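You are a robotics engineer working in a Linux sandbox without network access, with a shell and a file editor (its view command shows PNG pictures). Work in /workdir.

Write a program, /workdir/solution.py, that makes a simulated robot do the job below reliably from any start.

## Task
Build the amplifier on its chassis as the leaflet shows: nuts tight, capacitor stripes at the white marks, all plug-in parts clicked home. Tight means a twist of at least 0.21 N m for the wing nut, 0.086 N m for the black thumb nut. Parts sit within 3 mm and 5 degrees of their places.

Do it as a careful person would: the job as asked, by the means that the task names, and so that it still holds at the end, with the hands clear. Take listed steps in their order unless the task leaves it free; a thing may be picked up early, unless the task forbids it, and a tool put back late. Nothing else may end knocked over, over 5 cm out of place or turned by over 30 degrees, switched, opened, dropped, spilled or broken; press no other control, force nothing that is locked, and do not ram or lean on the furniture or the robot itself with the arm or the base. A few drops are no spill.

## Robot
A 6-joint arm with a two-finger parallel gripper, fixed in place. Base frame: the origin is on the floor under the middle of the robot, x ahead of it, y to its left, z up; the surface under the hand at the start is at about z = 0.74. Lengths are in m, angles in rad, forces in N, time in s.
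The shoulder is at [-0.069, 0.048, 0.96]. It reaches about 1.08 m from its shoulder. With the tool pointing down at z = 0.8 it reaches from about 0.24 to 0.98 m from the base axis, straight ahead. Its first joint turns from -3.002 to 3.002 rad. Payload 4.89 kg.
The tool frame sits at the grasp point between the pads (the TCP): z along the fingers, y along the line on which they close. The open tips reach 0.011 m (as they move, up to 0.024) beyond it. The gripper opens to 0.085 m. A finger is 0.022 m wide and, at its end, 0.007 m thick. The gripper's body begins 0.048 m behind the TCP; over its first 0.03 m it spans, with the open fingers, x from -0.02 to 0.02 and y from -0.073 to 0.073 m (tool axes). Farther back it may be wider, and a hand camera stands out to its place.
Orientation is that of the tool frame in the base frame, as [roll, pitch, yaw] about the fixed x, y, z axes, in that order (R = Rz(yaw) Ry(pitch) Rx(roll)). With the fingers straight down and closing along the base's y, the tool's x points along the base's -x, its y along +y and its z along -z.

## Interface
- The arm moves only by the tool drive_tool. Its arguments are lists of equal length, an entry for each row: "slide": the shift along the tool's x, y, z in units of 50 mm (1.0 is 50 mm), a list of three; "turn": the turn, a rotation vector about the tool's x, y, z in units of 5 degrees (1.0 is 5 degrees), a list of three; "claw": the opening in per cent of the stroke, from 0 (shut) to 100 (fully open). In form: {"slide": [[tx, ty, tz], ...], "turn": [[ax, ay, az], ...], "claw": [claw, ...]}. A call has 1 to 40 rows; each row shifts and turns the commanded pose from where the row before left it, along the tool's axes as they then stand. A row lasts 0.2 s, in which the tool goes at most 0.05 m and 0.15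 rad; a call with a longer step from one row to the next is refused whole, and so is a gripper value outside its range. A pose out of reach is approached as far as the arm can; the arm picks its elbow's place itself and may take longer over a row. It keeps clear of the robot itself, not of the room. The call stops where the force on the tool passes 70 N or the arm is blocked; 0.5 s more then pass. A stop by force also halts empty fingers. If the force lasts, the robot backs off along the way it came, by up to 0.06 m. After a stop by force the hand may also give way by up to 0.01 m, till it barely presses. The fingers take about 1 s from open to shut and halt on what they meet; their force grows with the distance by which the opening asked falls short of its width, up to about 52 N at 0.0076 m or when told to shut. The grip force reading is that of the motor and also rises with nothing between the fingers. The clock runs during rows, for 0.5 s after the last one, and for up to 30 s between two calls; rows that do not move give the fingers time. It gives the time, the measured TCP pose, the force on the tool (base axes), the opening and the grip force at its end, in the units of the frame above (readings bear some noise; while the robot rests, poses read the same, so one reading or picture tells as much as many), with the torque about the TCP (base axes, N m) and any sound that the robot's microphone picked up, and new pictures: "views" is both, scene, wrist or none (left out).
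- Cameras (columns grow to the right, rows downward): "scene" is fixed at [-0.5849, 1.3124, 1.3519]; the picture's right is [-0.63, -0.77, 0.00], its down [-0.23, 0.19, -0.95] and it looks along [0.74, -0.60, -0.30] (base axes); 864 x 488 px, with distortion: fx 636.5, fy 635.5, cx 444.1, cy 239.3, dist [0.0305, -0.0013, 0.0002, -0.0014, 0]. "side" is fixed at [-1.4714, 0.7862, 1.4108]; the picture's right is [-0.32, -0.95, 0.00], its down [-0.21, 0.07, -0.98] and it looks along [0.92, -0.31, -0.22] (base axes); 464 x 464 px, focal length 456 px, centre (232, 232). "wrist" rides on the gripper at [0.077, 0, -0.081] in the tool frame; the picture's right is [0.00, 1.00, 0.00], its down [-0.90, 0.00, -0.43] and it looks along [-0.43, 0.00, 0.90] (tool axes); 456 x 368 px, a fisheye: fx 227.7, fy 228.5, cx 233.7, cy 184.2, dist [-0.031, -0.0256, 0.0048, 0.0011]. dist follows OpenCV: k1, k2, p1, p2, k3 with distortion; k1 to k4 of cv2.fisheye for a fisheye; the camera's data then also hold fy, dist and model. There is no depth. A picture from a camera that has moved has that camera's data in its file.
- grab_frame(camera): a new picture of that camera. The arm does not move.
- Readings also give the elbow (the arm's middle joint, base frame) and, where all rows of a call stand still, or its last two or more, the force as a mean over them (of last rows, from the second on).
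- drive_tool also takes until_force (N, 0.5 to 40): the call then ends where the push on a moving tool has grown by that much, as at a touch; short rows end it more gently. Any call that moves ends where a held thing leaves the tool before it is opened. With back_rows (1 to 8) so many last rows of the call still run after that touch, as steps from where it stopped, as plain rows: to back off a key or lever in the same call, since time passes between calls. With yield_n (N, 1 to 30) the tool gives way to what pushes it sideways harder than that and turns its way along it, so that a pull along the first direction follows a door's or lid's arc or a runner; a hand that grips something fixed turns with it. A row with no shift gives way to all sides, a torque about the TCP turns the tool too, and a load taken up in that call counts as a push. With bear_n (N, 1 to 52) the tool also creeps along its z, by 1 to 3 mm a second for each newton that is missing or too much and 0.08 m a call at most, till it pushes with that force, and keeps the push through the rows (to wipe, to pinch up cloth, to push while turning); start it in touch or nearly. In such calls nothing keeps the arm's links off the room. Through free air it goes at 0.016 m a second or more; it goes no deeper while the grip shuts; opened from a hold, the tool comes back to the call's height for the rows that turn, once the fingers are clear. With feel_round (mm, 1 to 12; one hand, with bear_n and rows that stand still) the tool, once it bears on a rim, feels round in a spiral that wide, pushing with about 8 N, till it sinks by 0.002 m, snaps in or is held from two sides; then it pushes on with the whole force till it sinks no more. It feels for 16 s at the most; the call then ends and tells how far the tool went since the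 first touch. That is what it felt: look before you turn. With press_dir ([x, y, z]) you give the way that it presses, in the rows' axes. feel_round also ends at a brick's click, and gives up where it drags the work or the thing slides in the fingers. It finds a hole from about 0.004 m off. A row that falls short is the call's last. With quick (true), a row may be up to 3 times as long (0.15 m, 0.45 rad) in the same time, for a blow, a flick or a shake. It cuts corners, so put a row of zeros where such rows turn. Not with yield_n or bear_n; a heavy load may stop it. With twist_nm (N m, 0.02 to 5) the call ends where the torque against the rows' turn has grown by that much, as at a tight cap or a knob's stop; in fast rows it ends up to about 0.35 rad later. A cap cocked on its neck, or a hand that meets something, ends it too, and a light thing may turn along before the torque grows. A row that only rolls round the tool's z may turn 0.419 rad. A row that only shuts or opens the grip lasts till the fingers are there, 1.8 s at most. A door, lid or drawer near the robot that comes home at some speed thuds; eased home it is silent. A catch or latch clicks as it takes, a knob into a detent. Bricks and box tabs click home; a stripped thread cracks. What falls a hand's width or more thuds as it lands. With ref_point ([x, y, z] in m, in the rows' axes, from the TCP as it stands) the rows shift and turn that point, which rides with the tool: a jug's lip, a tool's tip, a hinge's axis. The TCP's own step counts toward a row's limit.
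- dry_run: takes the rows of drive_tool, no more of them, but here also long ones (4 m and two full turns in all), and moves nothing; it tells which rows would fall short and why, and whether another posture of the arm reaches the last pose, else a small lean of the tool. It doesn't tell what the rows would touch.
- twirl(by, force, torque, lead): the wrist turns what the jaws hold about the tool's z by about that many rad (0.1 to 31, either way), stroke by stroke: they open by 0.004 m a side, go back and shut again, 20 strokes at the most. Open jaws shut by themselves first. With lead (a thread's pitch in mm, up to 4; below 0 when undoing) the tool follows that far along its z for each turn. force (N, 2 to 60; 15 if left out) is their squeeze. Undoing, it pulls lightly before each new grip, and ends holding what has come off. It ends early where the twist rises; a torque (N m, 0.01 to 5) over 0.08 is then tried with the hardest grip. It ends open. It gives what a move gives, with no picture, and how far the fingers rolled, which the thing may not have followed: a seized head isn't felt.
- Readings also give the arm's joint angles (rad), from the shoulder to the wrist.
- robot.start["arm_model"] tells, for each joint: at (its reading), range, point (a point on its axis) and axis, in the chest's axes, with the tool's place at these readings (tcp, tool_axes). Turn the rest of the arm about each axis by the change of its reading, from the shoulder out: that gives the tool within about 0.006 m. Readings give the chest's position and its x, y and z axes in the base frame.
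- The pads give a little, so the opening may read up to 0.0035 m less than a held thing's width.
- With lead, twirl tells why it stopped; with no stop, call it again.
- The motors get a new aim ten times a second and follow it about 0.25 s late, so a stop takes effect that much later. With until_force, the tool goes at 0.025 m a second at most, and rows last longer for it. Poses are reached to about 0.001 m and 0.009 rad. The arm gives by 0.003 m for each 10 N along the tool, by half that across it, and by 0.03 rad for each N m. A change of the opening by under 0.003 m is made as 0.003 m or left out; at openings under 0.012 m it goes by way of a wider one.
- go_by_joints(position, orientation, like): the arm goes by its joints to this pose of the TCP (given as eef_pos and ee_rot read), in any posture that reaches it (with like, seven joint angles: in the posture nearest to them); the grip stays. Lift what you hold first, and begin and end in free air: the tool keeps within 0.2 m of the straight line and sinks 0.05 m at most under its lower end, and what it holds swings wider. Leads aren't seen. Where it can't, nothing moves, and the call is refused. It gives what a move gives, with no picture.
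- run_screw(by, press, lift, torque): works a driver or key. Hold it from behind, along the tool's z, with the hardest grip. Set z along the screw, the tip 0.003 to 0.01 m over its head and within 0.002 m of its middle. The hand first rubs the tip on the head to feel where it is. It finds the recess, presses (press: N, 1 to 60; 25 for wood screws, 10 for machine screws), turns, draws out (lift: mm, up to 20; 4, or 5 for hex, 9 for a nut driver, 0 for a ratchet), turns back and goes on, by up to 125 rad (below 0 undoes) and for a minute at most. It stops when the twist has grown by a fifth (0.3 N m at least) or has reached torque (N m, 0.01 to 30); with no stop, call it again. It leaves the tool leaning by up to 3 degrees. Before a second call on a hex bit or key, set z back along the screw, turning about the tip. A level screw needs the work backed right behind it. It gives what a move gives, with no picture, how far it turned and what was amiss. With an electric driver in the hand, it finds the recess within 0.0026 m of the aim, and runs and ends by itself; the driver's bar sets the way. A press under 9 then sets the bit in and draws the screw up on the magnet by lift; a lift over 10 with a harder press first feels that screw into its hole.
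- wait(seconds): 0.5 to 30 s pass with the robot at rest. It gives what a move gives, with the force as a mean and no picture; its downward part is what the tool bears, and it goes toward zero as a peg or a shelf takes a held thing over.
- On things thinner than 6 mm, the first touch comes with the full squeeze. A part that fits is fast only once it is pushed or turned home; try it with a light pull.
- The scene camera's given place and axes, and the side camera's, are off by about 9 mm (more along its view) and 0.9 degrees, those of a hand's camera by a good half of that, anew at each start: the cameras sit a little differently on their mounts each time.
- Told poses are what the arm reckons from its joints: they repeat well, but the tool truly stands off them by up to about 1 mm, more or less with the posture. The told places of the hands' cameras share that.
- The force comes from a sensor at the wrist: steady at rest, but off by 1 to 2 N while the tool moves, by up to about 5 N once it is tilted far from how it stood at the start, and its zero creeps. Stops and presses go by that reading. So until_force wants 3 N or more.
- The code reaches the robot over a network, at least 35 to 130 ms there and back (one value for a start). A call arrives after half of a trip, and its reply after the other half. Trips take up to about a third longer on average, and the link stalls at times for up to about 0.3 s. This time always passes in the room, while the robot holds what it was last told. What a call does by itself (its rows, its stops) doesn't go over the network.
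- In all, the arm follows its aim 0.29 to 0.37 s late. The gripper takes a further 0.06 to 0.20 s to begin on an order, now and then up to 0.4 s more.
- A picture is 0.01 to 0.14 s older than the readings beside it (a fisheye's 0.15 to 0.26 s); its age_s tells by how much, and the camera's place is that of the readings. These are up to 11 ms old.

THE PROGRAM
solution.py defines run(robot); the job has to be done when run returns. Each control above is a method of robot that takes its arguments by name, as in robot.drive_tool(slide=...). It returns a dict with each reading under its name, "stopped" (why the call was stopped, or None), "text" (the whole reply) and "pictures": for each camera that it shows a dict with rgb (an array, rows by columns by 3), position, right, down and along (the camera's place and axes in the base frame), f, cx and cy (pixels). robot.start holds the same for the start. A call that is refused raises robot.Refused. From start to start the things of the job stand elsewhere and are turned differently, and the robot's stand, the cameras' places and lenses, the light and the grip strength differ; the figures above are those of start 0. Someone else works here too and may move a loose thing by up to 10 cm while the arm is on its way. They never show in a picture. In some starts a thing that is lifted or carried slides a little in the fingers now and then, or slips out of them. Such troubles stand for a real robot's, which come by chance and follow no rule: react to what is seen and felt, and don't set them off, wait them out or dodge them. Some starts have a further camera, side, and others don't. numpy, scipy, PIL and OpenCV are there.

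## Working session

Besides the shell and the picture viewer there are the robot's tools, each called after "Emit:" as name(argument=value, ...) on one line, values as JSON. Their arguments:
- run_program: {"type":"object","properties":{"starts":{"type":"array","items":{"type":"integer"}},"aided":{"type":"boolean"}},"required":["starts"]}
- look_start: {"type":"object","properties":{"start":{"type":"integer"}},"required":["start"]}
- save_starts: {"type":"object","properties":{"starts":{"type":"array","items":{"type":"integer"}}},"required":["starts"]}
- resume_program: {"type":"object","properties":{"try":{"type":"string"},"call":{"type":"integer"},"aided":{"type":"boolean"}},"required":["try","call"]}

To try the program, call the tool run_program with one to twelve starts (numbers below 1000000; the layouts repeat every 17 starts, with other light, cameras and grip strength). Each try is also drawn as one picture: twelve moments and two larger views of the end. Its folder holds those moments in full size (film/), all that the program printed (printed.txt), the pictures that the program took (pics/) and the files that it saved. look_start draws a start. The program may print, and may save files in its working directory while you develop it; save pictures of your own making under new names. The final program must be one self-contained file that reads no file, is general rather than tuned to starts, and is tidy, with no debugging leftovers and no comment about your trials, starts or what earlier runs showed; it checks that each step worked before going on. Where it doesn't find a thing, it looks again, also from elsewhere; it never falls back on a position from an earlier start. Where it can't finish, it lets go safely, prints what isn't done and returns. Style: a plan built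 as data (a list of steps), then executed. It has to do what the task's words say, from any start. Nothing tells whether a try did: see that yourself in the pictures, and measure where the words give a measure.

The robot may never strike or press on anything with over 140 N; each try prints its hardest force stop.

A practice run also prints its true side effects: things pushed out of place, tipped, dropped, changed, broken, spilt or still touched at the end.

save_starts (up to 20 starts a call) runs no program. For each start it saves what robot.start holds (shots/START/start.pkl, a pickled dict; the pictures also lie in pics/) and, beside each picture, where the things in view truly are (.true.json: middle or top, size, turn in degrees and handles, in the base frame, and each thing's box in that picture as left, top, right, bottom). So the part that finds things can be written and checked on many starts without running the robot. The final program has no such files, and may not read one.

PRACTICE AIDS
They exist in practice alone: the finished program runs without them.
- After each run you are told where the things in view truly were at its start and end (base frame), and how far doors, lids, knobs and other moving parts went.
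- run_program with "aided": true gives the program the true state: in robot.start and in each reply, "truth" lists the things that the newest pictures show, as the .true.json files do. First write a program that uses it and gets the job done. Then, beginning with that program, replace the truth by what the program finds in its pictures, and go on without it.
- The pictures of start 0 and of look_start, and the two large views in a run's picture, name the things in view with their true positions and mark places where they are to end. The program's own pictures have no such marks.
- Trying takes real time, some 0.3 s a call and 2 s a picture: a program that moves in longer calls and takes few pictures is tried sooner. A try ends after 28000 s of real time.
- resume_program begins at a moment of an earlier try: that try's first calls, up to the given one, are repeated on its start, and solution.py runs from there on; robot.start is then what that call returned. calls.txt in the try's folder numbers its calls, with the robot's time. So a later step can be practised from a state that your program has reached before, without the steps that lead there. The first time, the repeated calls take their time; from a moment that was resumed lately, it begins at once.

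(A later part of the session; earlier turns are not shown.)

```bash
cd /workdir && cat src/p20_fit.py
```

```text
# ---------------------------------------------------------------- pictures

class Lens:
    """What all pictures of the hand camera share: its told place on the tool, and its error."""

    def __init__(self):
        self.told_in_tool, self.readings = CAMERA_IN_TOOL, 0
        self.error = np.eye(4)
        self.blur = 0.8

    def note(self, tool, told):
        """Averages the told place over the readings, which are noisy."""
        self.readings += 1
        offset = as_six(inverse(tool @ self.told_in_tool) @ told)
        self.told_in_tool = self.told_in_tool @ nudge(offset / self.readings)


class View:
    """A picture of the hand camera."""

    def __init__(self, picture, lens, gap):
        self.lens, self.gap = lens, gap
        self.raw = np.asarray(picture['rgb'])
        self.focal = np.array([picture['f'], picture.get('fy', picture['f'])])
        self.centre = np.array([picture['cx'], picture['cy']])
        self.bend = np.r_[np.asarray(picture['dist'])[3::-1], 1.0]
        axes = np.array([picture[name] for name in ('right', 'down', 'along')], float).T
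        self.told = shift(*picture['position'])
        self.told[:3, :3] = Rotation.from_matrix(axes).as_matrix()
        self.tint = self.bench_colour() / COLOURS[BENCH]
        self.images, self.paints = {}, None

    def bench_colour(self):
        """How the lit wood of the bench comes out in this picture."""
        colours = cv2.blur(self.raw, (3, 3))[:260:3, ::3].reshape(-1, 3) + 1.0
        red, green, blue = colours.T
        wood = colours[(red > 60) & (np.abs(green / red - 0.85) < 0.13)
                       & (np.abs(blue / green - 0.76) < 0.16)]
        if len(wood) < 100:
            return COLOURS[BENCH]
        return np.median(wood[wood[:, 0] > 0.9 * np.median(wood[:, 0])], axis=0)

    @property
    def pose(self):
        return self.told @ self.lens.error

    @property
    def tool(self):
        return self.told @ inverse(self.lens.told_in_tool)

    @property
    def eye(self):
        return place_of(self.pose)

    def image(self, scale=1):
        """The picture in neutral light, smoothed for reading it at every scale-th pixel."""
        if scale not in self.images:
            sigma = math.hypot(0.45, 0.8 * math.sqrt(scale ** 2 - 1))
            self.images[scale] = cv2.GaussianBlur(np.float32(self.raw / self.tint), (0, 0), sigma)
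        return self.images[scale]

    def project(self, local):
        radius = np.hypot(local[..., 0], local[..., 1])
        angle = np.arctan2(radius, local[..., 2])
        bent = angle * np.polyval(self.bend, np.minimum(angle, 1.4) ** 2) / np.maximum(radius, 1e-9)
        return self.centre + self.focal * local[..., :2] * bent[..., None]

    def pixels(self, points):
        return self.project(carry(inverse(self.pose), points))

    def rays(self, pixels):
        flat = (pixels - self.centre) / self.focal
        bent = angle = np.maximum(np.linalg.norm(flat, axis=-1, keepdims=True), 1e-9)
        for _ in range(6):
            angle = bent / np.polyval(self.bend, np.minimum(angle, 1.4) ** 2)
        return np.concatenate([flat / bent * np.sin(angle), np.cos(angle)], -1) @ self.pose[:3, :3].T

    def on_level(self, pixels, height):
        ways = self.rays(np.asarray(pixels, float))
        return self.eye + ways * (height - self.eye[2]) / np.minimum(ways[..., 2:], -1e-3)

    def shows(self, pixels, margin=5):
        """Which pixels lie in the lens's circle and clear of the gripper's body."""
        rows, columns = self.raw.shape[:2]
        u, v = pixels[..., 0], pixels[..., 1]
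        aside = np.abs(u - self.centre[0])
        return ((np.minimum(u, v) > margin) & (u < columns - margin) & (v < rows - 45 - margin)
                & (np.linalg.norm(pixels - self.centre, axis=-1) < 0.96 * self.focal[0] - margin)
                & ((v < 268 - margin) | (aside < 1050 * self.gap - 5)))

    def sample(self, pixels, scale=1):
        grid = pixels.astype(np.float32)
        return cv2.remap(self.image(scale), grid[..., 0], grid[..., 1], cv2.INTER_CUBIC,
                         borderMode=cv2.BORDER_REPLICATE)


# ---------------------------------------------------------------- fitting models to pictures

TAPS = np.arange(-3.0, 3.1)
FINE_TAPS = np.arange(-4.75, 4.8, 0.5)
GRAIN = 3.0


def shaded(paint, normal):
    return COLOURS[paint] * (0.68 + 0.32 * np.maximum(normal[..., 2:], 0))


class Edges:
    """How well a view bears out a model's edges, for each shift across each of them.

    The colours across an edge are taken as a Gaussian process around the model's colours, which
    lets every face vary in shade and gloss. The evidence is its odds against an arbitrary picture.
    """

    def __init__(self, view, solids, pose, around=(), scale=1, reach=3, spacing=3.5, spread=1):
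        self.view = view
        eye = view.eye
        step = spacing * scale * length(place_of(pose) - eye) / view.focal[0]
        found = [s.edges(carry(inverse(pose), eye), step) for s in solids if s.sharp]
        points, ways = np.vstack([f[0] for f in found]), np.vstack([f[1] for f in found])
        self.step, self.all_points = step, points
        world = carry(pose, points)
        pixels = view.pixels(world)
        along = view.pixels(carry(pose, points + ways * MM)) - pixels
        across = unit(along) @ [[0, 1], [-1, 0]]
        scene = [(solids, pose), (finger_solids(view.gap), view.tool), *around]
        far = np.linalg.norm(world - eye, axis=1)
        keep = np.flatnonzero(view.shows(pixels) & (np.linalg.norm(along, axis=1) * far > 0.07))
        keep = keep[trace(scene, eye, unit(world[keep] - eye))[0] > far[keep] - 0.3 * MM]
        taps = pixels[keep, None] + across[keep, None] * FINE_TAPS[:, None] * scale
        _, paint, face, normal = trace(scene, eye, view.rays(taps.reshape(-1, 2)))
        paint, face = paint.reshape(-1, len(FINE_TAPS)), face.reshape(-1, len(FINE_TAPS))
        colour = shaded(paint, normal.reshape(*paint.shape, 3))
        half = len(FINE_TAPS) // 2
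        good = (face[:, half - 1] != face[:, half]) & ~(paint[:, 3:-3] == HAND).any(1)
        self.kept = keep = keep[good]
        self.points, self.pixels, self.across = points[keep], pixels[keep], across[keep]
        self.shifts = np.arange(-reach, reach + 0.1, 0.5) * scale
        self.scale = scale
        self.evidence = np.zeros((0, len(self.shifts)))
        if len(keep):
            self.evidence = self.weigh(colour[good], paint[good], face[good], reach, spread)

    def weigh(self, colour, paint, face, reach, spread):
        blur = np.exp(-0.5 * ((TAPS[:, None] - FINE_TAPS) / (self.view.lens.blur * spread)) ** 2)
        blur /= blur.sum(1, keepdims=True)
        apart = np.abs(FINE_TAPS[:, None] - FINE_TAPS)
        alike = (face[:, :, None] == face[:, None, :]) * np.exp(-0.5 * (apart / 12) ** 2)
        size = 3 * len(TAPS)
        cover = np.eye(size) * GRAIN ** 2 + np.kron(blur @ alike @ blur.T, np.eye(3) * 7 ** 2)
        for change in (0.3 * colour, np.repeat(GLOSS[paint][..., None], 3, -1)):
            effect = np.einsum('tf,nfc->ntcf', blur, change).reshape(len(colour), size, -1)
            cover += effect @ alike @ effect.transpose(0, 2, 1)
        anything = np.eye(size) * GRAIN ** 2 + np.kron(blur @ np.exp(-apart / 25) @ blur.T,
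                                                       55 ** 2 + np.eye(3) * 22 ** 2)
        offsets = np.arange(TAPS[0] - reach, TAPS[-1] + reach + 0.1, 0.5) * self.scale
        line = self.view.sample(self.pixels[:, None] + self.across[:, None] * offsets[:, None],
                                self.scale)
        windows = np.arange(len(self.shifts))[:, None] + 2 * np.arange(len(TAPS))
        seen = line[:, windows].reshape(len(colour), len(self.shifts), size)

        def likelihood(error, covariance):
            misfit = ((error @ np.linalg.inv(covariance)) * error).sum(-1)
            return (-0.5 * (8 + size) * np.log1p(misfit / 8)
                    - 0.5 * np.linalg.slogdet(covariance)[1][..., None])

        expected = (blur @ colour).reshape(len(colour), 1, size)
        return (likelihood(seen - expected, cover)
                - likelihood(seen - np.tile(0.7 * COLOURS[BENCH], len(TAPS)), anything))

    def support(self, shifts):
        """The bounded evidence of every edge point at these shifts (points along the last axis)."""
        index = np.rint((shifts - self.shifts[0]) / (0.5 * self.scale)).astype(int)
        index = np.clip(index, 0, len(self.shifts) - 1)
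        return np.tanh(self.evidence / 8)[np.arange(len(self.evidence)), index]

    def score(self):
        return float(self.support(np.zeros(len(self.evidence))).sum() / (len(self.evidence) + 3))

    def best_slide(self):
        """The shift of the whole model in the picture that fits best, and its score."""
        steps = self.shifts[::2]
        slides = np.array([s for s in itertools.product(steps, steps) if length(s) <= steps[-1]])
        scores = self.support(slides @ self.across.T).sum(1) / (len(self.evidence) + 3)
        return slides[scores.argmax()], float(scores.max())

    def matches(self, predicted, slack):
        """The likeliest shift of each edge point near the predicted one, and its weight."""
        rows = np.arange(len(self.evidence))
        pull = 0.5 * ((self.shifts - predicted[:, None]) / (slack * self.scale)) ** 2
        best = np.clip((self.evidence - pull).argmax(1), 1, len(self.shifts) - 2)
        before, peak, after = (self.evidence[rows, best + k] for k in (-1, 0, 1))
        bend = np.maximum(2 * peak - before - after, 1e-6)
        within = np.clip((after - before) / (2 * bend), -1, 1)
        weight = bend / (bend + 1.5) / (1 + np.exp(-np.clip(peak / 2, -20, 20)))
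        return self.shifts[best] + within * 0.5 * self.scale, weight * (np.abs(within) < 1)

    def predicted(self, camera_from_model):
        moved = self.view.project(carry(camera_from_model, self.points)) - self.pixels
        return (moved * self.across).sum(1)


def settle(edge_sets, poses_for, leeway, values=None):
    """The values for which poses_for(values), one pose of the model in each view's camera frame,
    fits the edges best. leeway is how far each value is expected to lie from zero."""
    leeway = np.asarray(leeway, float)
    values = np.zeros(len(leeway)) if values is None else values

    def predict(trial):
        return [e.predicted(pose) for e, pose in zip(edge_sets, poses_for(trial))]

    scale = np.concatenate([np.full(len(e.points), e.scale) for e in edge_sets])
    base = np.concatenate(predict(values))
    slopes = np.array([(np.concatenate(predict(values + 1e-5 * axis)) - base) / 1e-5
                       for axis in np.eye(len(values))]).T / scale[:, None]
    for slack in (2.0, 1.2, 0.8, 0.5, 0.4, 0.4):
        predicted = predict(values)
        found = [e.matches(p, slack) for e, p in zip(edge_sets, predicted)]
        error = (np.concatenate([f[0] for f in found]) - np.concatenate(predicted)) / scale
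        weight = np.concatenate([f[1] for f in found]) / (1 + (error / slack) ** 2) / 0.6 ** 2
        normal = slopes.T @ (slopes * weight[:, None]) + np.diag(leeway ** -2)
        values = values + np.linalg.solve(normal, slopes.T @ (weight * error) - values / leeway ** 2)
    return values


def moved(pose, values, pivot, axes=np.eye(3)):
    """The pose, shifted and turned about a point by six values along some axes."""
    return shift(*axes @ values[:3]) @ turned_about(pose, pivot, axes @ values[3:])


def middle_of(solids):
    corners = np.vstack([solid.corners for solid in solids])
    return (corners.min(0) + corners.max(0)) / 2


ON_LEVEL = (0.01, 0.01, 1e-6, 1e-6, 1e-6, 0.3)
COARSE_TO_FINE = ((2, 3), (1, 3), (1, 2))


def fit_pose(views, solids, pose, leeway=ON_LEVEL, around=(), stages=COARSE_TO_FINE, axes=np.eye(3)):
    """The pose near the given one that fits the views best, and its score from -1 to 1."""
    pivot, values = carry(pose, middle_of(solids)), np.zeros(6)

    def poses_for(trial):
        return [inverse(view.pose) @ moved(pose, trial, pivot, axes) for view in views]

    for scale, reach in stages:
        edges = [Edges(view, solids, moved(pose, values, pivot, axes), around, scale, reach)
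                 for view in views]
        values = settle(edges, poses_for, leeway, values)
    support = np.concatenate([e.support(e.predicted(p)) for e, p in zip(edges, poses_for(values))])
    return moved(pose, values, pivot, axes), float(support.sum() / (len(support) + 3))


def slid_into_place(view, solids, pose, around=(), scale=2, reach=5):
    """The pose after the level shift that fits the view best, and its score."""
    slide, score = Edges(view, solids, pose, around, scale, reach, spacing=2.5).best_slide()
    middle = carry(pose, middle_of(solids))
    return shift(*view.on_level(view.pixels(middle) + slide, middle[2]) - middle) @ pose, score


def fit_lens(lens, sightings):
    """Finds where the camera truly sits from (views, solids, pose) of things that stand still.

    Returns the things' poses.
    """
    poses = [pose for _, _, pose in sightings]
    leeway = [0.005] * 3 + [0.02] * 3 + [0.01, 0.01, 0.005, 0.003, 0.003, 0.1] * len(poses)
    pairs = [(k, view) for k, (views, _, _) in enumerate(sightings) for view in views]
    for scale, reach in ((2, 4), (1.5, 3), (1, 3), (1, 2)):
        def things(trial):
            return [moved(pose, trial[6 * k + 6:6 * k + 12], place_of(pose))
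                    for k, pose in enumerate(poses)]

        def poses_for(trial):
            placed, error = things(trial), lens.error @ nudge(trial[:6])
            return [inverse(view.told @ error) @ placed[k] for k, view in pairs]

        values = settle([Edges(view, sightings[k][1], poses[k], (), scale, reach, spacing=5)
                         for k, view in pairs], poses_for, leeway)
        poses, lens.error = things(values), lens.error @ nudge(values[:6])
    return poses
```

```bash
cd /workdir && cat src/p30_models.py
```

```text
# ---------------------------------------------------------------- the kit (millimetres)

UPRIGHT, INVERTED = np.eye(4), turn(math.pi * X)
X_UP, X_DOWN = turn(-90 * DEG * Y), turn(90 * DEG * Y)
Y_UP, Y_DOWN = turn(90 * DEG * X), turn(-90 * DEG * X)
SPINS = 24


class Grip:
    """Two opposite faces of a part: the axis through them, their distance and their extent."""

    def __init__(self, axis, width, corner, opposite):
        self.axis, self.width = axis, width * MM
        steps = [np.linspace(a, b, 1 if a == b else 7) for a, b in zip(corner, opposite)]
        self.patch = np.array(list(itertools.product(*steps))) * MM


@dataclass(eq=False)
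class Kind:
    """A part's frame has its origin under its middle and z along the way it is put on.

    colours: the paints to look out for; stances: the ways it can rest; twins: how many turns about
    z leave it the same; two_ended: so does turning it over; cylinder: it can be gripped from all
    round; rests: how high over the bench it may be laid out.
    """
    name: str
    colours: str
    solids: list
    grips: list = ()
    stances: tuple = (UPRIGHT,)
    twins: int = 1
    two_ended: bool = False
    cylinder: bool = False
    rests: tuple = (0.0,)

    def __post_init__(self):
        self.corners = np.vstack([solid.corners for solid in self.solids])
        self.middle = (self.corners.min(0) + self.corners.max(0)) / 2
        self.radius = np.linalg.norm(self.corners - self.middle, axis=1).max()
        self.skin = np.vstack([solid.edges(np.ones(3), 0.014)[0] for solid in self.solids])

    def middle_at(self, pose):
        return carry(pose, self.middle)

    def lowest(self, pose):
        return carry(pose, self.corners)[:, 2].min()

    def highest(self, pose):
        return carry(pose, self.corners)[:, 2].max()

    def resting(self, orientation, place, level):
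        """The pose with this orientation whose middle is over a place and that rests on a level."""
        pose = shift(*-self.middle_at(orientation)) @ orientation
        return shift(place[0], place[1], level - self.lowest(pose)) @ pose

    def same_as(self, pose):
        """All poses in which the part fills the same place."""
        ends = [pose] + [pose @ turned_about(UPRIGHT, self.middle, math.pi * X)] * self.two_ended
        return [end @ turn(k * math.tau / self.twins * Z) for end in ends for k in range(self.twins)]


DARK, PALE = 'black navy', 'steel grey white fins paper chassis'
STUDS = [(x, y) for x in (-96, 96) for y in (-61, 61)]
BOARD_X, BOLT_X = 47, -118
WING_OUTLINE = np.array([(1.2, 5), (8.7, 5), (15.8, 11), (15.6, 16), (6, 16)])
STRIPE = [(5.5, -2.55), (11.6, -5.05), (12.5, 0), (11.6, 5.05), (5.5, 2.55)]
POTS = (-20, 5, 30)

CHASSIS = Kind('chassis', 'chassis', [
    Solid('chassis', (323, 163), (4, 8.2), sharp=False),
    Solid('chassis', (323.8, 3), (4, 38.7), (0, 80.7)),
    Solid('chassis', (323.8, 3), (4, 17.2), (0, -80.7)),
    *[Solid('chassis', (3, 158.4), (4, 17.2), (x, 0)) for x in (-160.4, 160.4)],
    *[Solid('brass', 9.3, (8, 20), (BOARD_X + x, y)) for x, y in STUDS],
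    *[Solid('steel', 3.5, (20, 27.5), (BOARD_X + x, y)) for x, y in STUDS],
    Solid('steel', 3.2, (8, 53), (BOLT_X, 0)),
    *[Solid(paint, 9.4, (82.2, 93.8), (27.9, 50 + 24 * k), axis=1)
      for k, paint in enumerate(('red', 'black', 'red', 'black'))]])
PAD = Kind('rubber pad', DARK, [Solid('black', 56, (0, 4), bore=6.3)], [Grip(Y, 56, (0, 0, 0), (0, 0, 4))],
           twins=SPINS, two_ended=True, cylinder=True, rests=(0.02, 0.0))
RING = Kind('ring transformer', 'orange red', [
    Solid('orange', 57.5, (2.5, 27.5), bore=10, sharp=False), Solid('black', 22.8, (0, 30.3), bore=7.5)],
    [Grip(Y, 57.5, (0, 0, 8), (0, 0, 22))], twins=SPINS, two_ended=True, cylinder=True)
DISC = Kind('clamp disc', PALE, [Solid('steel', 48, (0, 4), bore=6.2)], [Grip(Y, 48, (0, 0, 0), (0, 0, 4))],
            twins=SPINS, two_ended=True, cylinder=True, rests=(0.02, 0.0))
WING_NUT = Kind('wing nut', PALE, [
    Solid('steel', 12, (0, 9), bore=4), Solid('steel', WING_OUTLINE, (-1.75, 1.75), axis=1),
    Solid('steel', WING_OUTLINE[::-1] * (1, -1), (-1.75, 1.75), axis=1)],
    [Grip(X, 32, (0, 0, 6), (0, 0, 15.5))], (Y_UP, UPRIGHT, INVERTED), twins=2)
BOARD = Kind('main board', 'green', [
    Solid('green', (210, 140), (0, 2)),
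    *[Solid('black', 32, (2, 10), (-15, y), bore=26) for y in (-40, 40)],
    *[Solid('white', (5, 10), (2, 10), (3, y)) for y in (-40, 40)],
    Solid('fins', (20, 12), (2, 26), (-15, 0)),
    Solid('black', (36, 20), (2, 8), (-66, 28), bore=(30, 14)),
    Solid('black', (38, 38), (2, 5), (-66, -30)),
    *[Solid('steel', size, (5, top), (-66 + end * x, fuse + y)) for end in (-1, 1) for fuse in (-41, -19)
      for size, top, x, y in (((6, 2.9), 12.3, 13, -5.2), ((6, 2.9), 12.3, 13, 5.2),
                              ((6, 6.5), 9, 13, 0), ((2.2, 7.2), 11.9, 17.8, 0))],
    *[Solid('white', (10, 48), (2, 10), (x, 30), bore=(3, 41)) for x in (30, 68)],
    *[Solid('white', (15, 29), (2, 7), (x, -34), bore=(9, 23)) for x in (22, 74)]],
    [Grip(Y, 12, (-25, 0, 10), (-5, 0, 26)), Grip(X, 20, (-15, -6, 10), (-15, 6, 26))])
THUMB_NUT = Kind('thumb nut', DARK, [
    Solid('black', 8.8, (0, 8.4), bore=4.3), Solid('black', 15.2, (8.4, 18.6)),
    Solid('black', 13.2, (18.6, 20), bore=4.3)],
    [Grip(Y, 15.6, (0, 0, 8.5), (0, 0, 20))], (X_UP, UPRIGHT, INVERTED), twins=SPINS, cylinder=True)
FUSE = Kind('fuse', PALE, [
    Solid('white', 5.8, (6.7, 25.3)), Solid('steel', 6.2, (0, 6.7)), Solid('steel', 6.2, (25.3, 32))],
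    [Grip(Z, 32, (-2, -2, 16), (2, 2, 16))], (X_UP,),
    twins=SPINS, two_ended=True, cylinder=True, rests=(0.01, 0.0))
RELAY = Kind('relay', 'blue', [Solid('black', (28.8, 12.8), (0, 3.5)), Solid('blue', (28.3, 12), (3.5, 26.3))],
             [Grip(X, 29, (0, -6, 8), (0, 6, 27)), Grip(Y, 13, (-10, 0, 8), (10, 0, 27))],
             (Y_UP, UPRIGHT, X_UP, INVERTED), twins=2)
COVER = Kind('fuse cover', 'yellow gold', [Solid('yellow', (44.8, 44.8), (0, 18.4))],
             [Grip(Y, 45, (-10, 0, 4), (10, 0, 19))], twins=4)
CAPACITOR = Kind('capacitor', f'{DARK} {PALE}', [
    Solid('navy', 23.9, (0, 39)), Solid('navy', 25, (4, 4.01), sharp=False),
    Solid('white', STRIPE, (1.5, 39.8))],
    [Grip(Y, 24.4, (0, 0, 10), (0, 0, 40))], (X_UP, UPRIGHT, INVERTED), cylinder=True)
CARD = Kind('amplifier card', f'red gold {PALE}', [
    Solid('gold', (2, 40.3), (0.1, 8.6)), Solid('red', (2, 50.1), (8.6, 43.6)),
    Solid('fins', (3, 38.2), (15.6, 43.5), (2.5, 0)), Solid('black', (2.6, 16), (20, 36), (-2.3, 0)),
    *[Solid('fins', (6.6, 1.4), (15.6, 43.5), (7.3, 4.6 * k), sharp=abs(k) == 4) for k in range(-4, 5)]],
    [Grip(Y, 38, (4, 0, 20), (10.5, 0, 40))], (X_UP, X_DOWN))
CONTROL = Kind('control board', 'blue', [
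    Solid('blue', (80, 30), (9, 11)), Solid('yellow', (7, 22), (11, 21), (-35, 0)),
    *[Solid('black', (8, 22), (0, 9), (x, 0)) for x in (-26, 26)],
    *[Solid('steel', (13, 13), (11, 18.4), (x, 0)) for x in POTS],
    *[Solid('steel', 6, (18.4, 31), (x, 0)) for x in POTS]],
    [Grip(Y, 13, (-1, 0, 12.5), (11, 0, 18.4))])
GREY_KNOB, ORANGE_KNOB = (
    Kind(f'{paint} knob', colours, [Solid(paint, 15.6, (0, 10.4)), Solid(paint, 14.4, (10.4, 14.9))], [Grip(Y, 16, (0, 0, 2), (0, 0, 12))],
         (UPRIGHT, X_UP), twins=SPINS, cylinder=True)
    for paint, colours in (('grey', f'navy {PALE}'), ('orange', 'orange red')))

CARD_RACK = Kind('card rack', 'wood', [
    Solid('wood', (90, 64), (0, 8)),
    *[Solid('wood', (9.6, 48.5), (8, 16), (x, 0), bore=(3, 42)) for x in (-27.5, 17.5)],
    *[Solid('wood', (6, 24), (8, 24), (x, 0)) for x in (-19.7, 25.3)]])
LEAFLET = Kind('leaflet', 'paper', [Solid('paper', [(0, 0), (190, 0), (146, 265)], (-212, 212), axis=0)])
```

```bash
cd /workdir && cat src/p40_arm.py
```

```text
# ---------------------------------------------------------------- the arm

STRAIGHT_DOWN = np.diag([-1.0, 1.0, -1.0, 1.0])
AIM_STEP = np.array([0.6 * MM] * 3 + [0.006] * 3)


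def pointing_down(point, yaw, lean=0.0):
    """The tool at a point, its camera behind it as seen along yaw, its tips leaning forward."""
    return shift(*point) @ turn(yaw * Z) @ STRAIGHT_DOWN @ turn(-lean * Y)


class Kinematics:
    """The six joints, elbow up, with the lengths of the robot's own arm model."""

    def __init__(self, start):
        model = start['arm_model']
        points, axes = np.array(model['point']), np.array(model['axis'])
        side = axes[1]
        flat = points - np.outer(points @ side, side)
        self.base = points[0] + start['chest position']
        self.upper, self.fore = length(flat[3] - flat[1]), length(flat[4] - flat[3])
        self.elbow_aside, self.aside = (points[[3, 5]] - points[0]) @ side
        self.wrist = (points[6] - points[5]) @ -axes[5]
        self.hand = (np.array(model['tcp']) - points[5]) @ axes[6]
        self.limits = np.array([r for r in model['range'] if r[0] < r[1]])

    def joints(self, pose, spare=0.03):
        """The joint angles for a pose of the tool, or None where it is out of reach."""
        along = pose[:3, 2]
        centre = place_of(pose) - self.hand * along - self.base
        if length(centre[:2]) < self.aside + 0.1:
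            return None
        first = heading(centre) - math.asin(self.aside / length(centre[:2]))
        out = np.array([math.cos(first), math.sin(first), 0])
        side = np.cross(Z, out)
        axis = unit(np.cross(along, side))
        root = centre - self.wrist * axis
        far, high = root @ out, root[2]
        cosine = (far ** 2 + high ** 2 - self.upper ** 2 - self.fore ** 2) / (2 * self.upper * self.fore)
        if abs(cosine) > 0.985:
            return None
        third = math.acos(cosine)
        second = math.atan2(far, high) - math.atan2(self.fore * math.sin(third),
                                                    self.upper + self.fore * cosine)
        angles = np.array([first, second, third, second + third + math.atan2(axis[2], axis @ out),
                           math.acos(np.clip(along @ side, -1, 1)),
                           math.atan2(along @ np.cross(pose[:3, 0], axis), -axis @ pose[:3, 0])])
        inside = (angles > self.limits[:, 0] + spare) & (angles < self.limits[:, 1] - spare)
        return angles if inside.all() else None

    def chain(self, angles):
        """The elbow, the forearm's end, both wrist joints, and the tool's pose."""
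        first, second, third, fourth, fifth, sixth = angles
        out = np.array([math.cos(first), math.sin(first), 0])
        side = np.cross(Z, out)
        elbow = (self.base + self.elbow_aside * side
                 + self.upper * (math.sin(second) * out + math.cos(second) * Z))
        end = elbow + self.fore * (math.sin(second + third) * out + math.cos(second + third) * Z)
        root = end + (self.aside - self.elbow_aside) * side
        pitch = fourth - second - third
        axis = math.cos(pitch) * out + math.sin(pitch) * Z
        centre = root + self.wrist * axis
        along = math.cos(fifth) * side + math.sin(fifth) * np.cross(side, axis)
        across = -math.cos(sixth) * axis - math.sin(sixth) * np.cross(along, axis)
        pose = shift(*(centre + self.hand * along))
        pose[:3, :3] = np.array([across, np.cross(along, across), along]).T
        return np.array([elbow, end, root, centre]), pose

    def raised(self, angles, height):
        """The posture after lifting the tool from the shoulder, if the height is above zero."""
        swing = max(0, height) / length((self.chain(angles)[0][2] - self.base)[:2])
        return angles - swing * np.array([0, 1, 0, 1, 0, 0])

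    @staticmethod
    def between(first, last, per_row=1):
        """Postures on the way from one to another, so many for each row that it takes."""
        rows = 1 + int(np.abs((last - first) / [0.045, 0.045, 0.08, 0.12, 0.12, 0.12]).max())
        return np.linspace(first, last, rows * per_row + 1)[1:]


class Arm:
    """Drives the tool through poses in the base frame and keeps the newest readings."""

    def __init__(self, robot):
        self.robot = robot
        self.kinematics = Kinematics(robot.start)
        self.lens = Lens()
        self.heard = ''
        self.note(robot.start)
        self.aim = self.pose
        self.claw = min(100.0, 100 * self.gap / STROKE)

    def note(self, reply):
        self.reply = reply
        self.pose = shift(*reply['eef_pos'])
        self.pose[:3, :3] = Rotation.from_euler('xyz', reply['ee_rot']).as_matrix()
        self.gap = reply['finger_gap']
        self.force = np.array(reply.get('mean force', reply['ft_force']))
        self.twist = float(np.array(reply['torque']) @ -self.pose[:3, 2])
        self.heard += reply.get('heard') or ''
        self.stopped = reply['stopped']

    def follow(self, poses, pace=0.045, rest=0, loaded=False, **options):
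        """Goes through the poses by at most pace per row, then rests for some rows.

        Returns whether it got through. The rows count from the commanded pose, which the tool
        follows only to a step; unless it is loaded, the readings correct what is known of it.
        """
        rows, last = [], self.aim
        for pose in poses:
            move = as_six(inverse(last) @ pose)
            count = 1 + int(max(length(move[:3]) / pace, length(move[3:]) / (3.1 * pace)))
            stations = [last @ nudge(move * k / count) for k in range(count + 1)]
            rows += [as_six(inverse(a) @ b) for a, b in zip(stations, stations[1:])]
            last = pose
        rows = np.array(rows + [np.zeros(6)] * rest)
        for first in range(0, len(rows), 40):
            some = rows[first:first + 40]
            self.note(self.robot.drive_tool(slide=(some[:, :3] / 0.05).tolist(),
                                            turn=(some[:, 3:] / (5 * DEG)).tolist(),
                                            claw=[self.claw] * len(some), views='none', **options))
            if self.stopped:
                self.aim = self.pose
                return False
        self.aim = self.pose if 'bear_n' in options or 'yield_n' in options else last
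        if rest and not loaded:
            self.aim = self.pose @ nudge(np.clip(as_six(inverse(self.pose) @ self.aim),
                                                 -AIM_STEP, AIM_STEP))
        return True

    def go_exactly(self, pose):
        """A short way through the air by the joints, which the rows' steps do not blur."""
        angles = Rotation.from_matrix(pose[:3, :3]).as_euler('xyz')
        self.note(self.robot.go_by_joints(position=place_of(pose).tolist(), orientation=angles.tolist(),
                                          like=list(self.reply['joint angles'])))
        self.aim = pose

    def grip(self, gap):
        self.claw = float(np.clip(100 * gap / STROKE, 0, 100))
        self.follow([], rest=1, loaded=True)

    def look(self):
        view = View(self.robot.grab_frame(camera='wrist')['pictures']['wrist'], self.lens, self.gap)
        self.lens.note(self.pose, view.told)
        return view
```

```bash
cd /workdir && cat src/p50_find.py
```

```text
# ---------------------------------------------------------------- telling paints apart

def likelihoods(view, colours):
    """The log-likelihood of every paint (last axis) for a view's colours, over an unknown one's."""
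    result = np.empty(colours.shape[:-1] + (len(COLOURS),), np.float32)
    burnt_out = (colours * view.tint > 247) @ [1, 2, 4]
    for pattern in np.unique(burnt_out):
        where = burnt_out == pattern
        some, doubt = colours[where], np.diag([4.5 + 14 * (pattern >> k & 1) for k in range(3)]) ** 2
        for k, colour in enumerate(0.9 * COLOURS):
            cover = 0.27 ** 2 * np.outer(colour, colour) + GLOSS[k] ** 2 + doubt
            misfit = (((some - colour) @ np.linalg.inv(cover)) * (some - colour)).sum(-1)
            result[where, k] = 13 - 4.5 * np.log1p(misfit / 6) - 0.5 * np.linalg.slogdet(cover)[1]
    return result


def likeliest_paints(view):
    """For every pixel its paint's number; -1 for an unknown one, HAND where nothing shows."""
    if view.paints is None:
        odds = likelihoods(view, view.image())
        view.paints = np.where(odds.max(-1) > -0.5, odds.argmax(-1), -1)
        view.paints[view.paints == HAND] = BLACK
        bench = cv2.morphologyEx(np.uint8(view.paints == BENCH), cv2.MORPH_OPEN, np.ones((3, 3)))
        _, labels, stats, _ = cv2.connectedComponentsWithStats(bench, connectivity=4)
        view.paints[(view.paints == BENCH) & ((stats[labels, cv2.CC_STAT_AREA] < 1500) | (bench == 0))] = -1
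        pixels = np.mgrid[:odds.shape[1], :odds.shape[0]].T
        fingers = trace([(finger_solids(view.gap), view.tool)], view.eye,
                        view.rays(pixels[::2, ::2].reshape(-1, 2)))[1] == HAND
        fingers = cv2.resize(np.uint8(fingers.reshape(pixels[::2, ::2].shape[:2])), odds.shape[1::-1])
        view.paints[~view.shows(pixels) | (cv2.dilate(fingers, np.ones((19, 19))) > 0)] = HAND
    return view.paints


def paints_at(view, points):
    paints = likeliest_paints(view)
    pixels = np.clip(np.rint(view.pixels(points)).astype(int), 0, np.array(paints.shape[::-1]) - 1)
    return paints[pixels[..., 1], pixels[..., 0]]


def paint_numbers(names):
    return [PAINT_NAMES.index(name) for name in names.split()]


# ---------------------------------------------------------------- recognising parts

class Window:
    """The pixels of a view around a point, in which a thing of some radius is sought."""

    def __init__(self, view, point, radius, reach, around=()):
        self.view = view
        per_metre = view.focal[0] / length(point - view.eye)
        self.step = max(0.8, radius * per_metre / (18 if radius < 0.1 else 36))
        self.reach = int(reach * per_metre / self.step + 1)
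        half = int(1.1 * radius * per_metre / self.step + 4) + self.reach
        pixels = view.pixels(point) + self.step * np.mgrid[-half:half + 1, -half:half + 1].T
        inner = (slice(self.reach, -self.reach),) * 2
        ways = view.rays(pixels)
        self.ways = ways[inner]
        hand = (finger_solids(view.gap), view.tool)
        behind = trace([hand, *around], view.eye, ways.reshape(-1, 3))[1].reshape(ways.shape[:2])
        shown = view.shows(pixels, 2) & (cv2.dilate(np.uint8(behind == HAND), np.ones((3, 3))) == 0)
        odds = likelihoods(view, view.sample(pixels, 1 if self.step < 2 else 2))
        self.paints = 1 / (1 + np.exp(np.maximum(odds.max(-1, keepdims=True), 0) - odds - 2))
        self.ground = np.maximum(np.take_along_axis(self.paints, behind[..., None], -1)[..., 0],
                                 self.paints[..., [BENCH, WOOD]].max(-1))
        self.paints[~shown], self.ground[~shown] = 0.4, 0.7
        self.bare = np.float32(behind == BENCH)

    def match(self, kind, pose):
        """How alike the kind looks here, from 0 to 1, and the pose slid to where it does most."""
        depth, paint, _, _ = trace([(kind.solids, pose)], self.view.eye, self.ways.reshape(-1, 3))
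        paint = np.where(np.isfinite(depth), paint, -1).reshape(self.ways.shape[:2])
        body = np.uint8(paint >= 0)
        if not body.any():
            return 0.0, pose

        def mean(picture, mask):
            return cv2.matchTemplate(np.ascontiguousarray(picture), np.float32(mask / mask.sum()),
                                     cv2.TM_CCORR)

        masks = {k: paint == k for k in np.unique(paint) if k >= 0}
        weights = {k: mask.sum() ** 0.6 for k, mask in masks.items()}
        inside = sum(weights[k] * mean(self.paints[..., k], mask) for k, mask in masks.items())
        own = self.paints[..., list(masks)].max(-1)
        outside = mean(np.maximum(self.ground * (1 - 0.6 * own * self.bare), 0.6 * (1 - own)),
                       cv2.dilate(body, np.ones((7, 7))) > body)
        scores = inside / sum(weights.values()) * outside
        cell = np.array(np.unravel_index(scores.argmax(), scores.shape))
        middle = kind.middle_at(pose)
        there = self.view.pixels(middle) + (cell[::-1] - self.reach) * self.step
        return float(scores.max()), shift(*self.view.on_level(there, middle[2]) - middle) @ pose


def orientations(kind, stances):
    """A kind's orientations on a level, as far as they look different."""
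    for stance in stances:
        twins = kind.twins if abs(stance[2, 2]) > 0.9 else 1 + kind.two_ended
        for yaw in np.arange(0, 360 / twins, 15):
            yield turn(yaw * DEG * Z) @ stance


def recognise(views, kind, point, level, reach, around=(), stances=None):
    """The score and pose of a kind that rests on a level, about where the first view sees a point.

    The first view proposes poses, and all views judge them.
    """
    view = views[0]
    window = Window(view, point, kind.radius, reach, around)
    found = []
    for orientation in orientations(kind, stances or kind.stances):
        height = kind.middle_at(kind.resting(orientation, point, level))[2]
        place = view.on_level(view.pixels(point), height)
        found.append(window.match(kind, kind.resting(orientation, place, level)))
    found.sort(key=lambda match: -match[0])
    others = [Window(other, kind.middle_at(found[0][1]), 1.2 * kind.radius, 2 * MM, around)
              for other in views[1:]]
    return max(((np.mean([score] + [other.match(kind, pose)[0] for other in others]), pose)
                for score, pose in found[:12]), key=lambda match: match[0])


def best_views(views, point, count):
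    """The nearest views that show a point well."""
    ring = point + 0.012 * np.array([X, -X, Y, -Y])
    good = [view for view in views if (paints_at(view, ring) != HAND).all()]
    return sorted(good, key=lambda view: length(view.eye - point))[:count]


def patches(view, kind, level):
    """The middles of a view's patches that have a kind's colours and could be of its size."""
    mask = np.isin(likeliest_paints(view), paint_numbers(kind.colours))
    _, _, stats, centres = cv2.connectedComponentsWithStats(np.uint8(mask))
    for (*_, wide, high, area), centre in zip(stats[1:], centres[1:]):
        point = view.on_level(centre, level + kind.middle[2])
        far = length(point - view.eye)
        across = 2 * kind.radius * view.focal[0] / far
        if (view.eye[2] - level > 0.6 * far and area > max(6, 0.04 * across ** 2)
                and max(wide, high) < 1.4 * across + 4):
            yield point


def sightings(views, kind, level, wanted, around=()):
    """Scores and poses, best first, of what looks like a kind at the points that are wanted."""
    tried, found = [], []
    for point, view in sorted(((point, view) for view in views for point in patches(view, kind, level)
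                               if wanted(point)), key=lambda pair: length(pair[0] - pair[1].eye)):
        if all(length((point - other)[:2]) > 0.7 * kind.radius + 0.004 for other in tried):
            tried.append(point)
            judges = [view] + [other for other in best_views(views, point, 3) if other is not view]
            found.append(recognise(judges[:3], kind, point, level, 0.5 * kind.radius, around))
    return sorted(found, key=lambda match: -match[0])


# ---------------------------------------------------------------- big things, seen from above

def level_cells(frame, low, high, pitch):
    xs, ys = (np.arange(a, b, pitch) for a, b in zip(low, high))
    return carry(frame, np.stack([*np.meshgrid(xs, ys), np.zeros((len(ys), len(xs)))], -1))


def best_oblong(filled, bare, pitch, half, yaws, open_back=False):
    """The score, cell and yaw of the oblong that is best filled and has a bare rim round it."""
    reach = int((length(half) + 0.03) / pitch)
    offsets = np.mgrid[-reach:reach + 1, -reach:reach + 1].T * pitch
    found = []
    for yaw in yaws:
        local = offsets @ turn(yaw * Z)[:2, :2]
        beyond = (np.abs(local) - half).max(-1)
        rim = (beyond > 0.003) & (beyond < 0.025) & (local[..., 1] < (half[1] if open_back else 1))
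        inside, rim = np.float32((beyond < 0) / (beyond < 0).sum()), np.float32(rim / rim.sum())
        score = (cv2.filter2D(np.float32(filled), -1, inside - rim)
                 * np.minimum(1, 2 * cv2.filter2D(np.float32(bare), -1, rim)))
        found.append((score.max(), np.unravel_index(score.argmax(), score.shape), yaw))
    return max(found)


def chassis_guess(view):
    """Where a view shows a blue-grey oblong of the chassis's size with wood round it, or None."""
    cells = level_cells(shift(*view.eye[:2], BENCH_HEIGHT + 0.012), (-0.65, -0.65), (0.65, 0.65), 0.005)
    paints = paints_at(view, cells)
    score, cell, yaw = best_oblong(np.isin(paints, paint_numbers('chassis grey steel navy blue fins')),
                                   paints == BENCH, 0.005, (0.162, 0.082), np.arange(60) * 3 * DEG)
    return shift(*cells[cell][:2], BENCH_HEIGHT) @ turn(yaw * Z) if score > 0.45 else None


def fit_chassis(view, guess):
    stages = ((4, 5), (3, 4), (2, 3))
    return max((fit_pose([view], CHASSIS.solids, guess @ turn(yaw * Z), (0.03, 0.03) + ON_LEVEL[2:],
                         (), stages) for yaw in (0, math.pi)), key=lambda fit: fit[1])


class Relief:
    """How high unknown things may stand on the bench: all space that no view shows to be empty."""

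    LOW, HIGH, PITCH = np.array([-0.85, -0.5]), np.array([0.9, 0.65]), 0.005

    def __init__(self, views, frame):
        self.frame = frame
        self.cells = level_cells(frame, self.LOW, self.HIGH, self.PITCH)
        paints = np.array([paints_at(view, self.cells) for view in views])
        seen, bare = (paints != HAND).sum(0), (paints == BENCH).sum(0)
        self.bare = bare > 0.2 * seen
        wide = cv2.morphologyEx(np.uint8(self.bare), cv2.MORPH_OPEN, np.ones((9, 9)))
        self.bench = cv2.fillConvexPoly(0 * wide, cv2.convexHull(cv2.findNonZero(wide)), 1) > 0
        covered = np.uint8(self.bench & ~self.bare & (seen > 1))
        standing = cv2.morphologyEx(covered, cv2.MORPH_OPEN, np.ones((3, 3))) > 0
        self.heights = np.zeros(standing.shape, np.float32)
        for height in np.arange(0.01, 0.31, 0.01):
            self.heights[standing] = height
            paints = np.array([paints_at(view, self.cells[standing] + height * Z) for view in views])
            standing[standing] = (paints == BENCH).sum(0) < np.clip((paints != HAND).sum(0) / 3, 1, 2)

    def leaflet(self):
        """The pose of the leaflet that stands behind the frame's origin, or None."""
        behind = np.abs(carry(inverse(self.frame), self.cells)[..., 0]) < 0.45
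        score, cell, yaw = best_oblong((self.heights > 0) & behind, self.bare, self.PITCH,
                                       (0.212, 0.07), np.arange(-40, 41, 1.5) * DEG, open_back=True)
        pose = self.frame @ turn(yaw * Z)
        pose[:3, 3] = self.cells[cell]
        return pose @ shift(0, -0.07, 0) if score > 0.65 else None

    def leave_out(self, kind, pose, margin):
        """Forgets what stands where a thing with its own model does, down to what it rests on."""
        corners = np.int32(np.rint(self.index(carry(pose, kind.corners))))
        mask = cv2.fillConvexPoly(np.zeros(self.heights.shape, np.uint8), cv2.convexHull(corners), 1)
        near = cv2.dilate(mask, np.ones((2 * int(margin / self.PITCH) + 1,) * 2)) > 0
        self.heights[near] = np.minimum(self.heights[near], max(0, kind.lowest(pose) - BENCH_HEIGHT - 0.003))

    def index(self, points):
        return (carry(inverse(self.frame), points)[..., :2] - self.LOW) / self.PITCH

    def at(self, picture, points):
        cells = np.clip(np.rint(self.index(points)).astype(int), 0, np.array(picture.shape[::-1]) - 1)
        return picture[cells[..., 1], cells[..., 0]]
```

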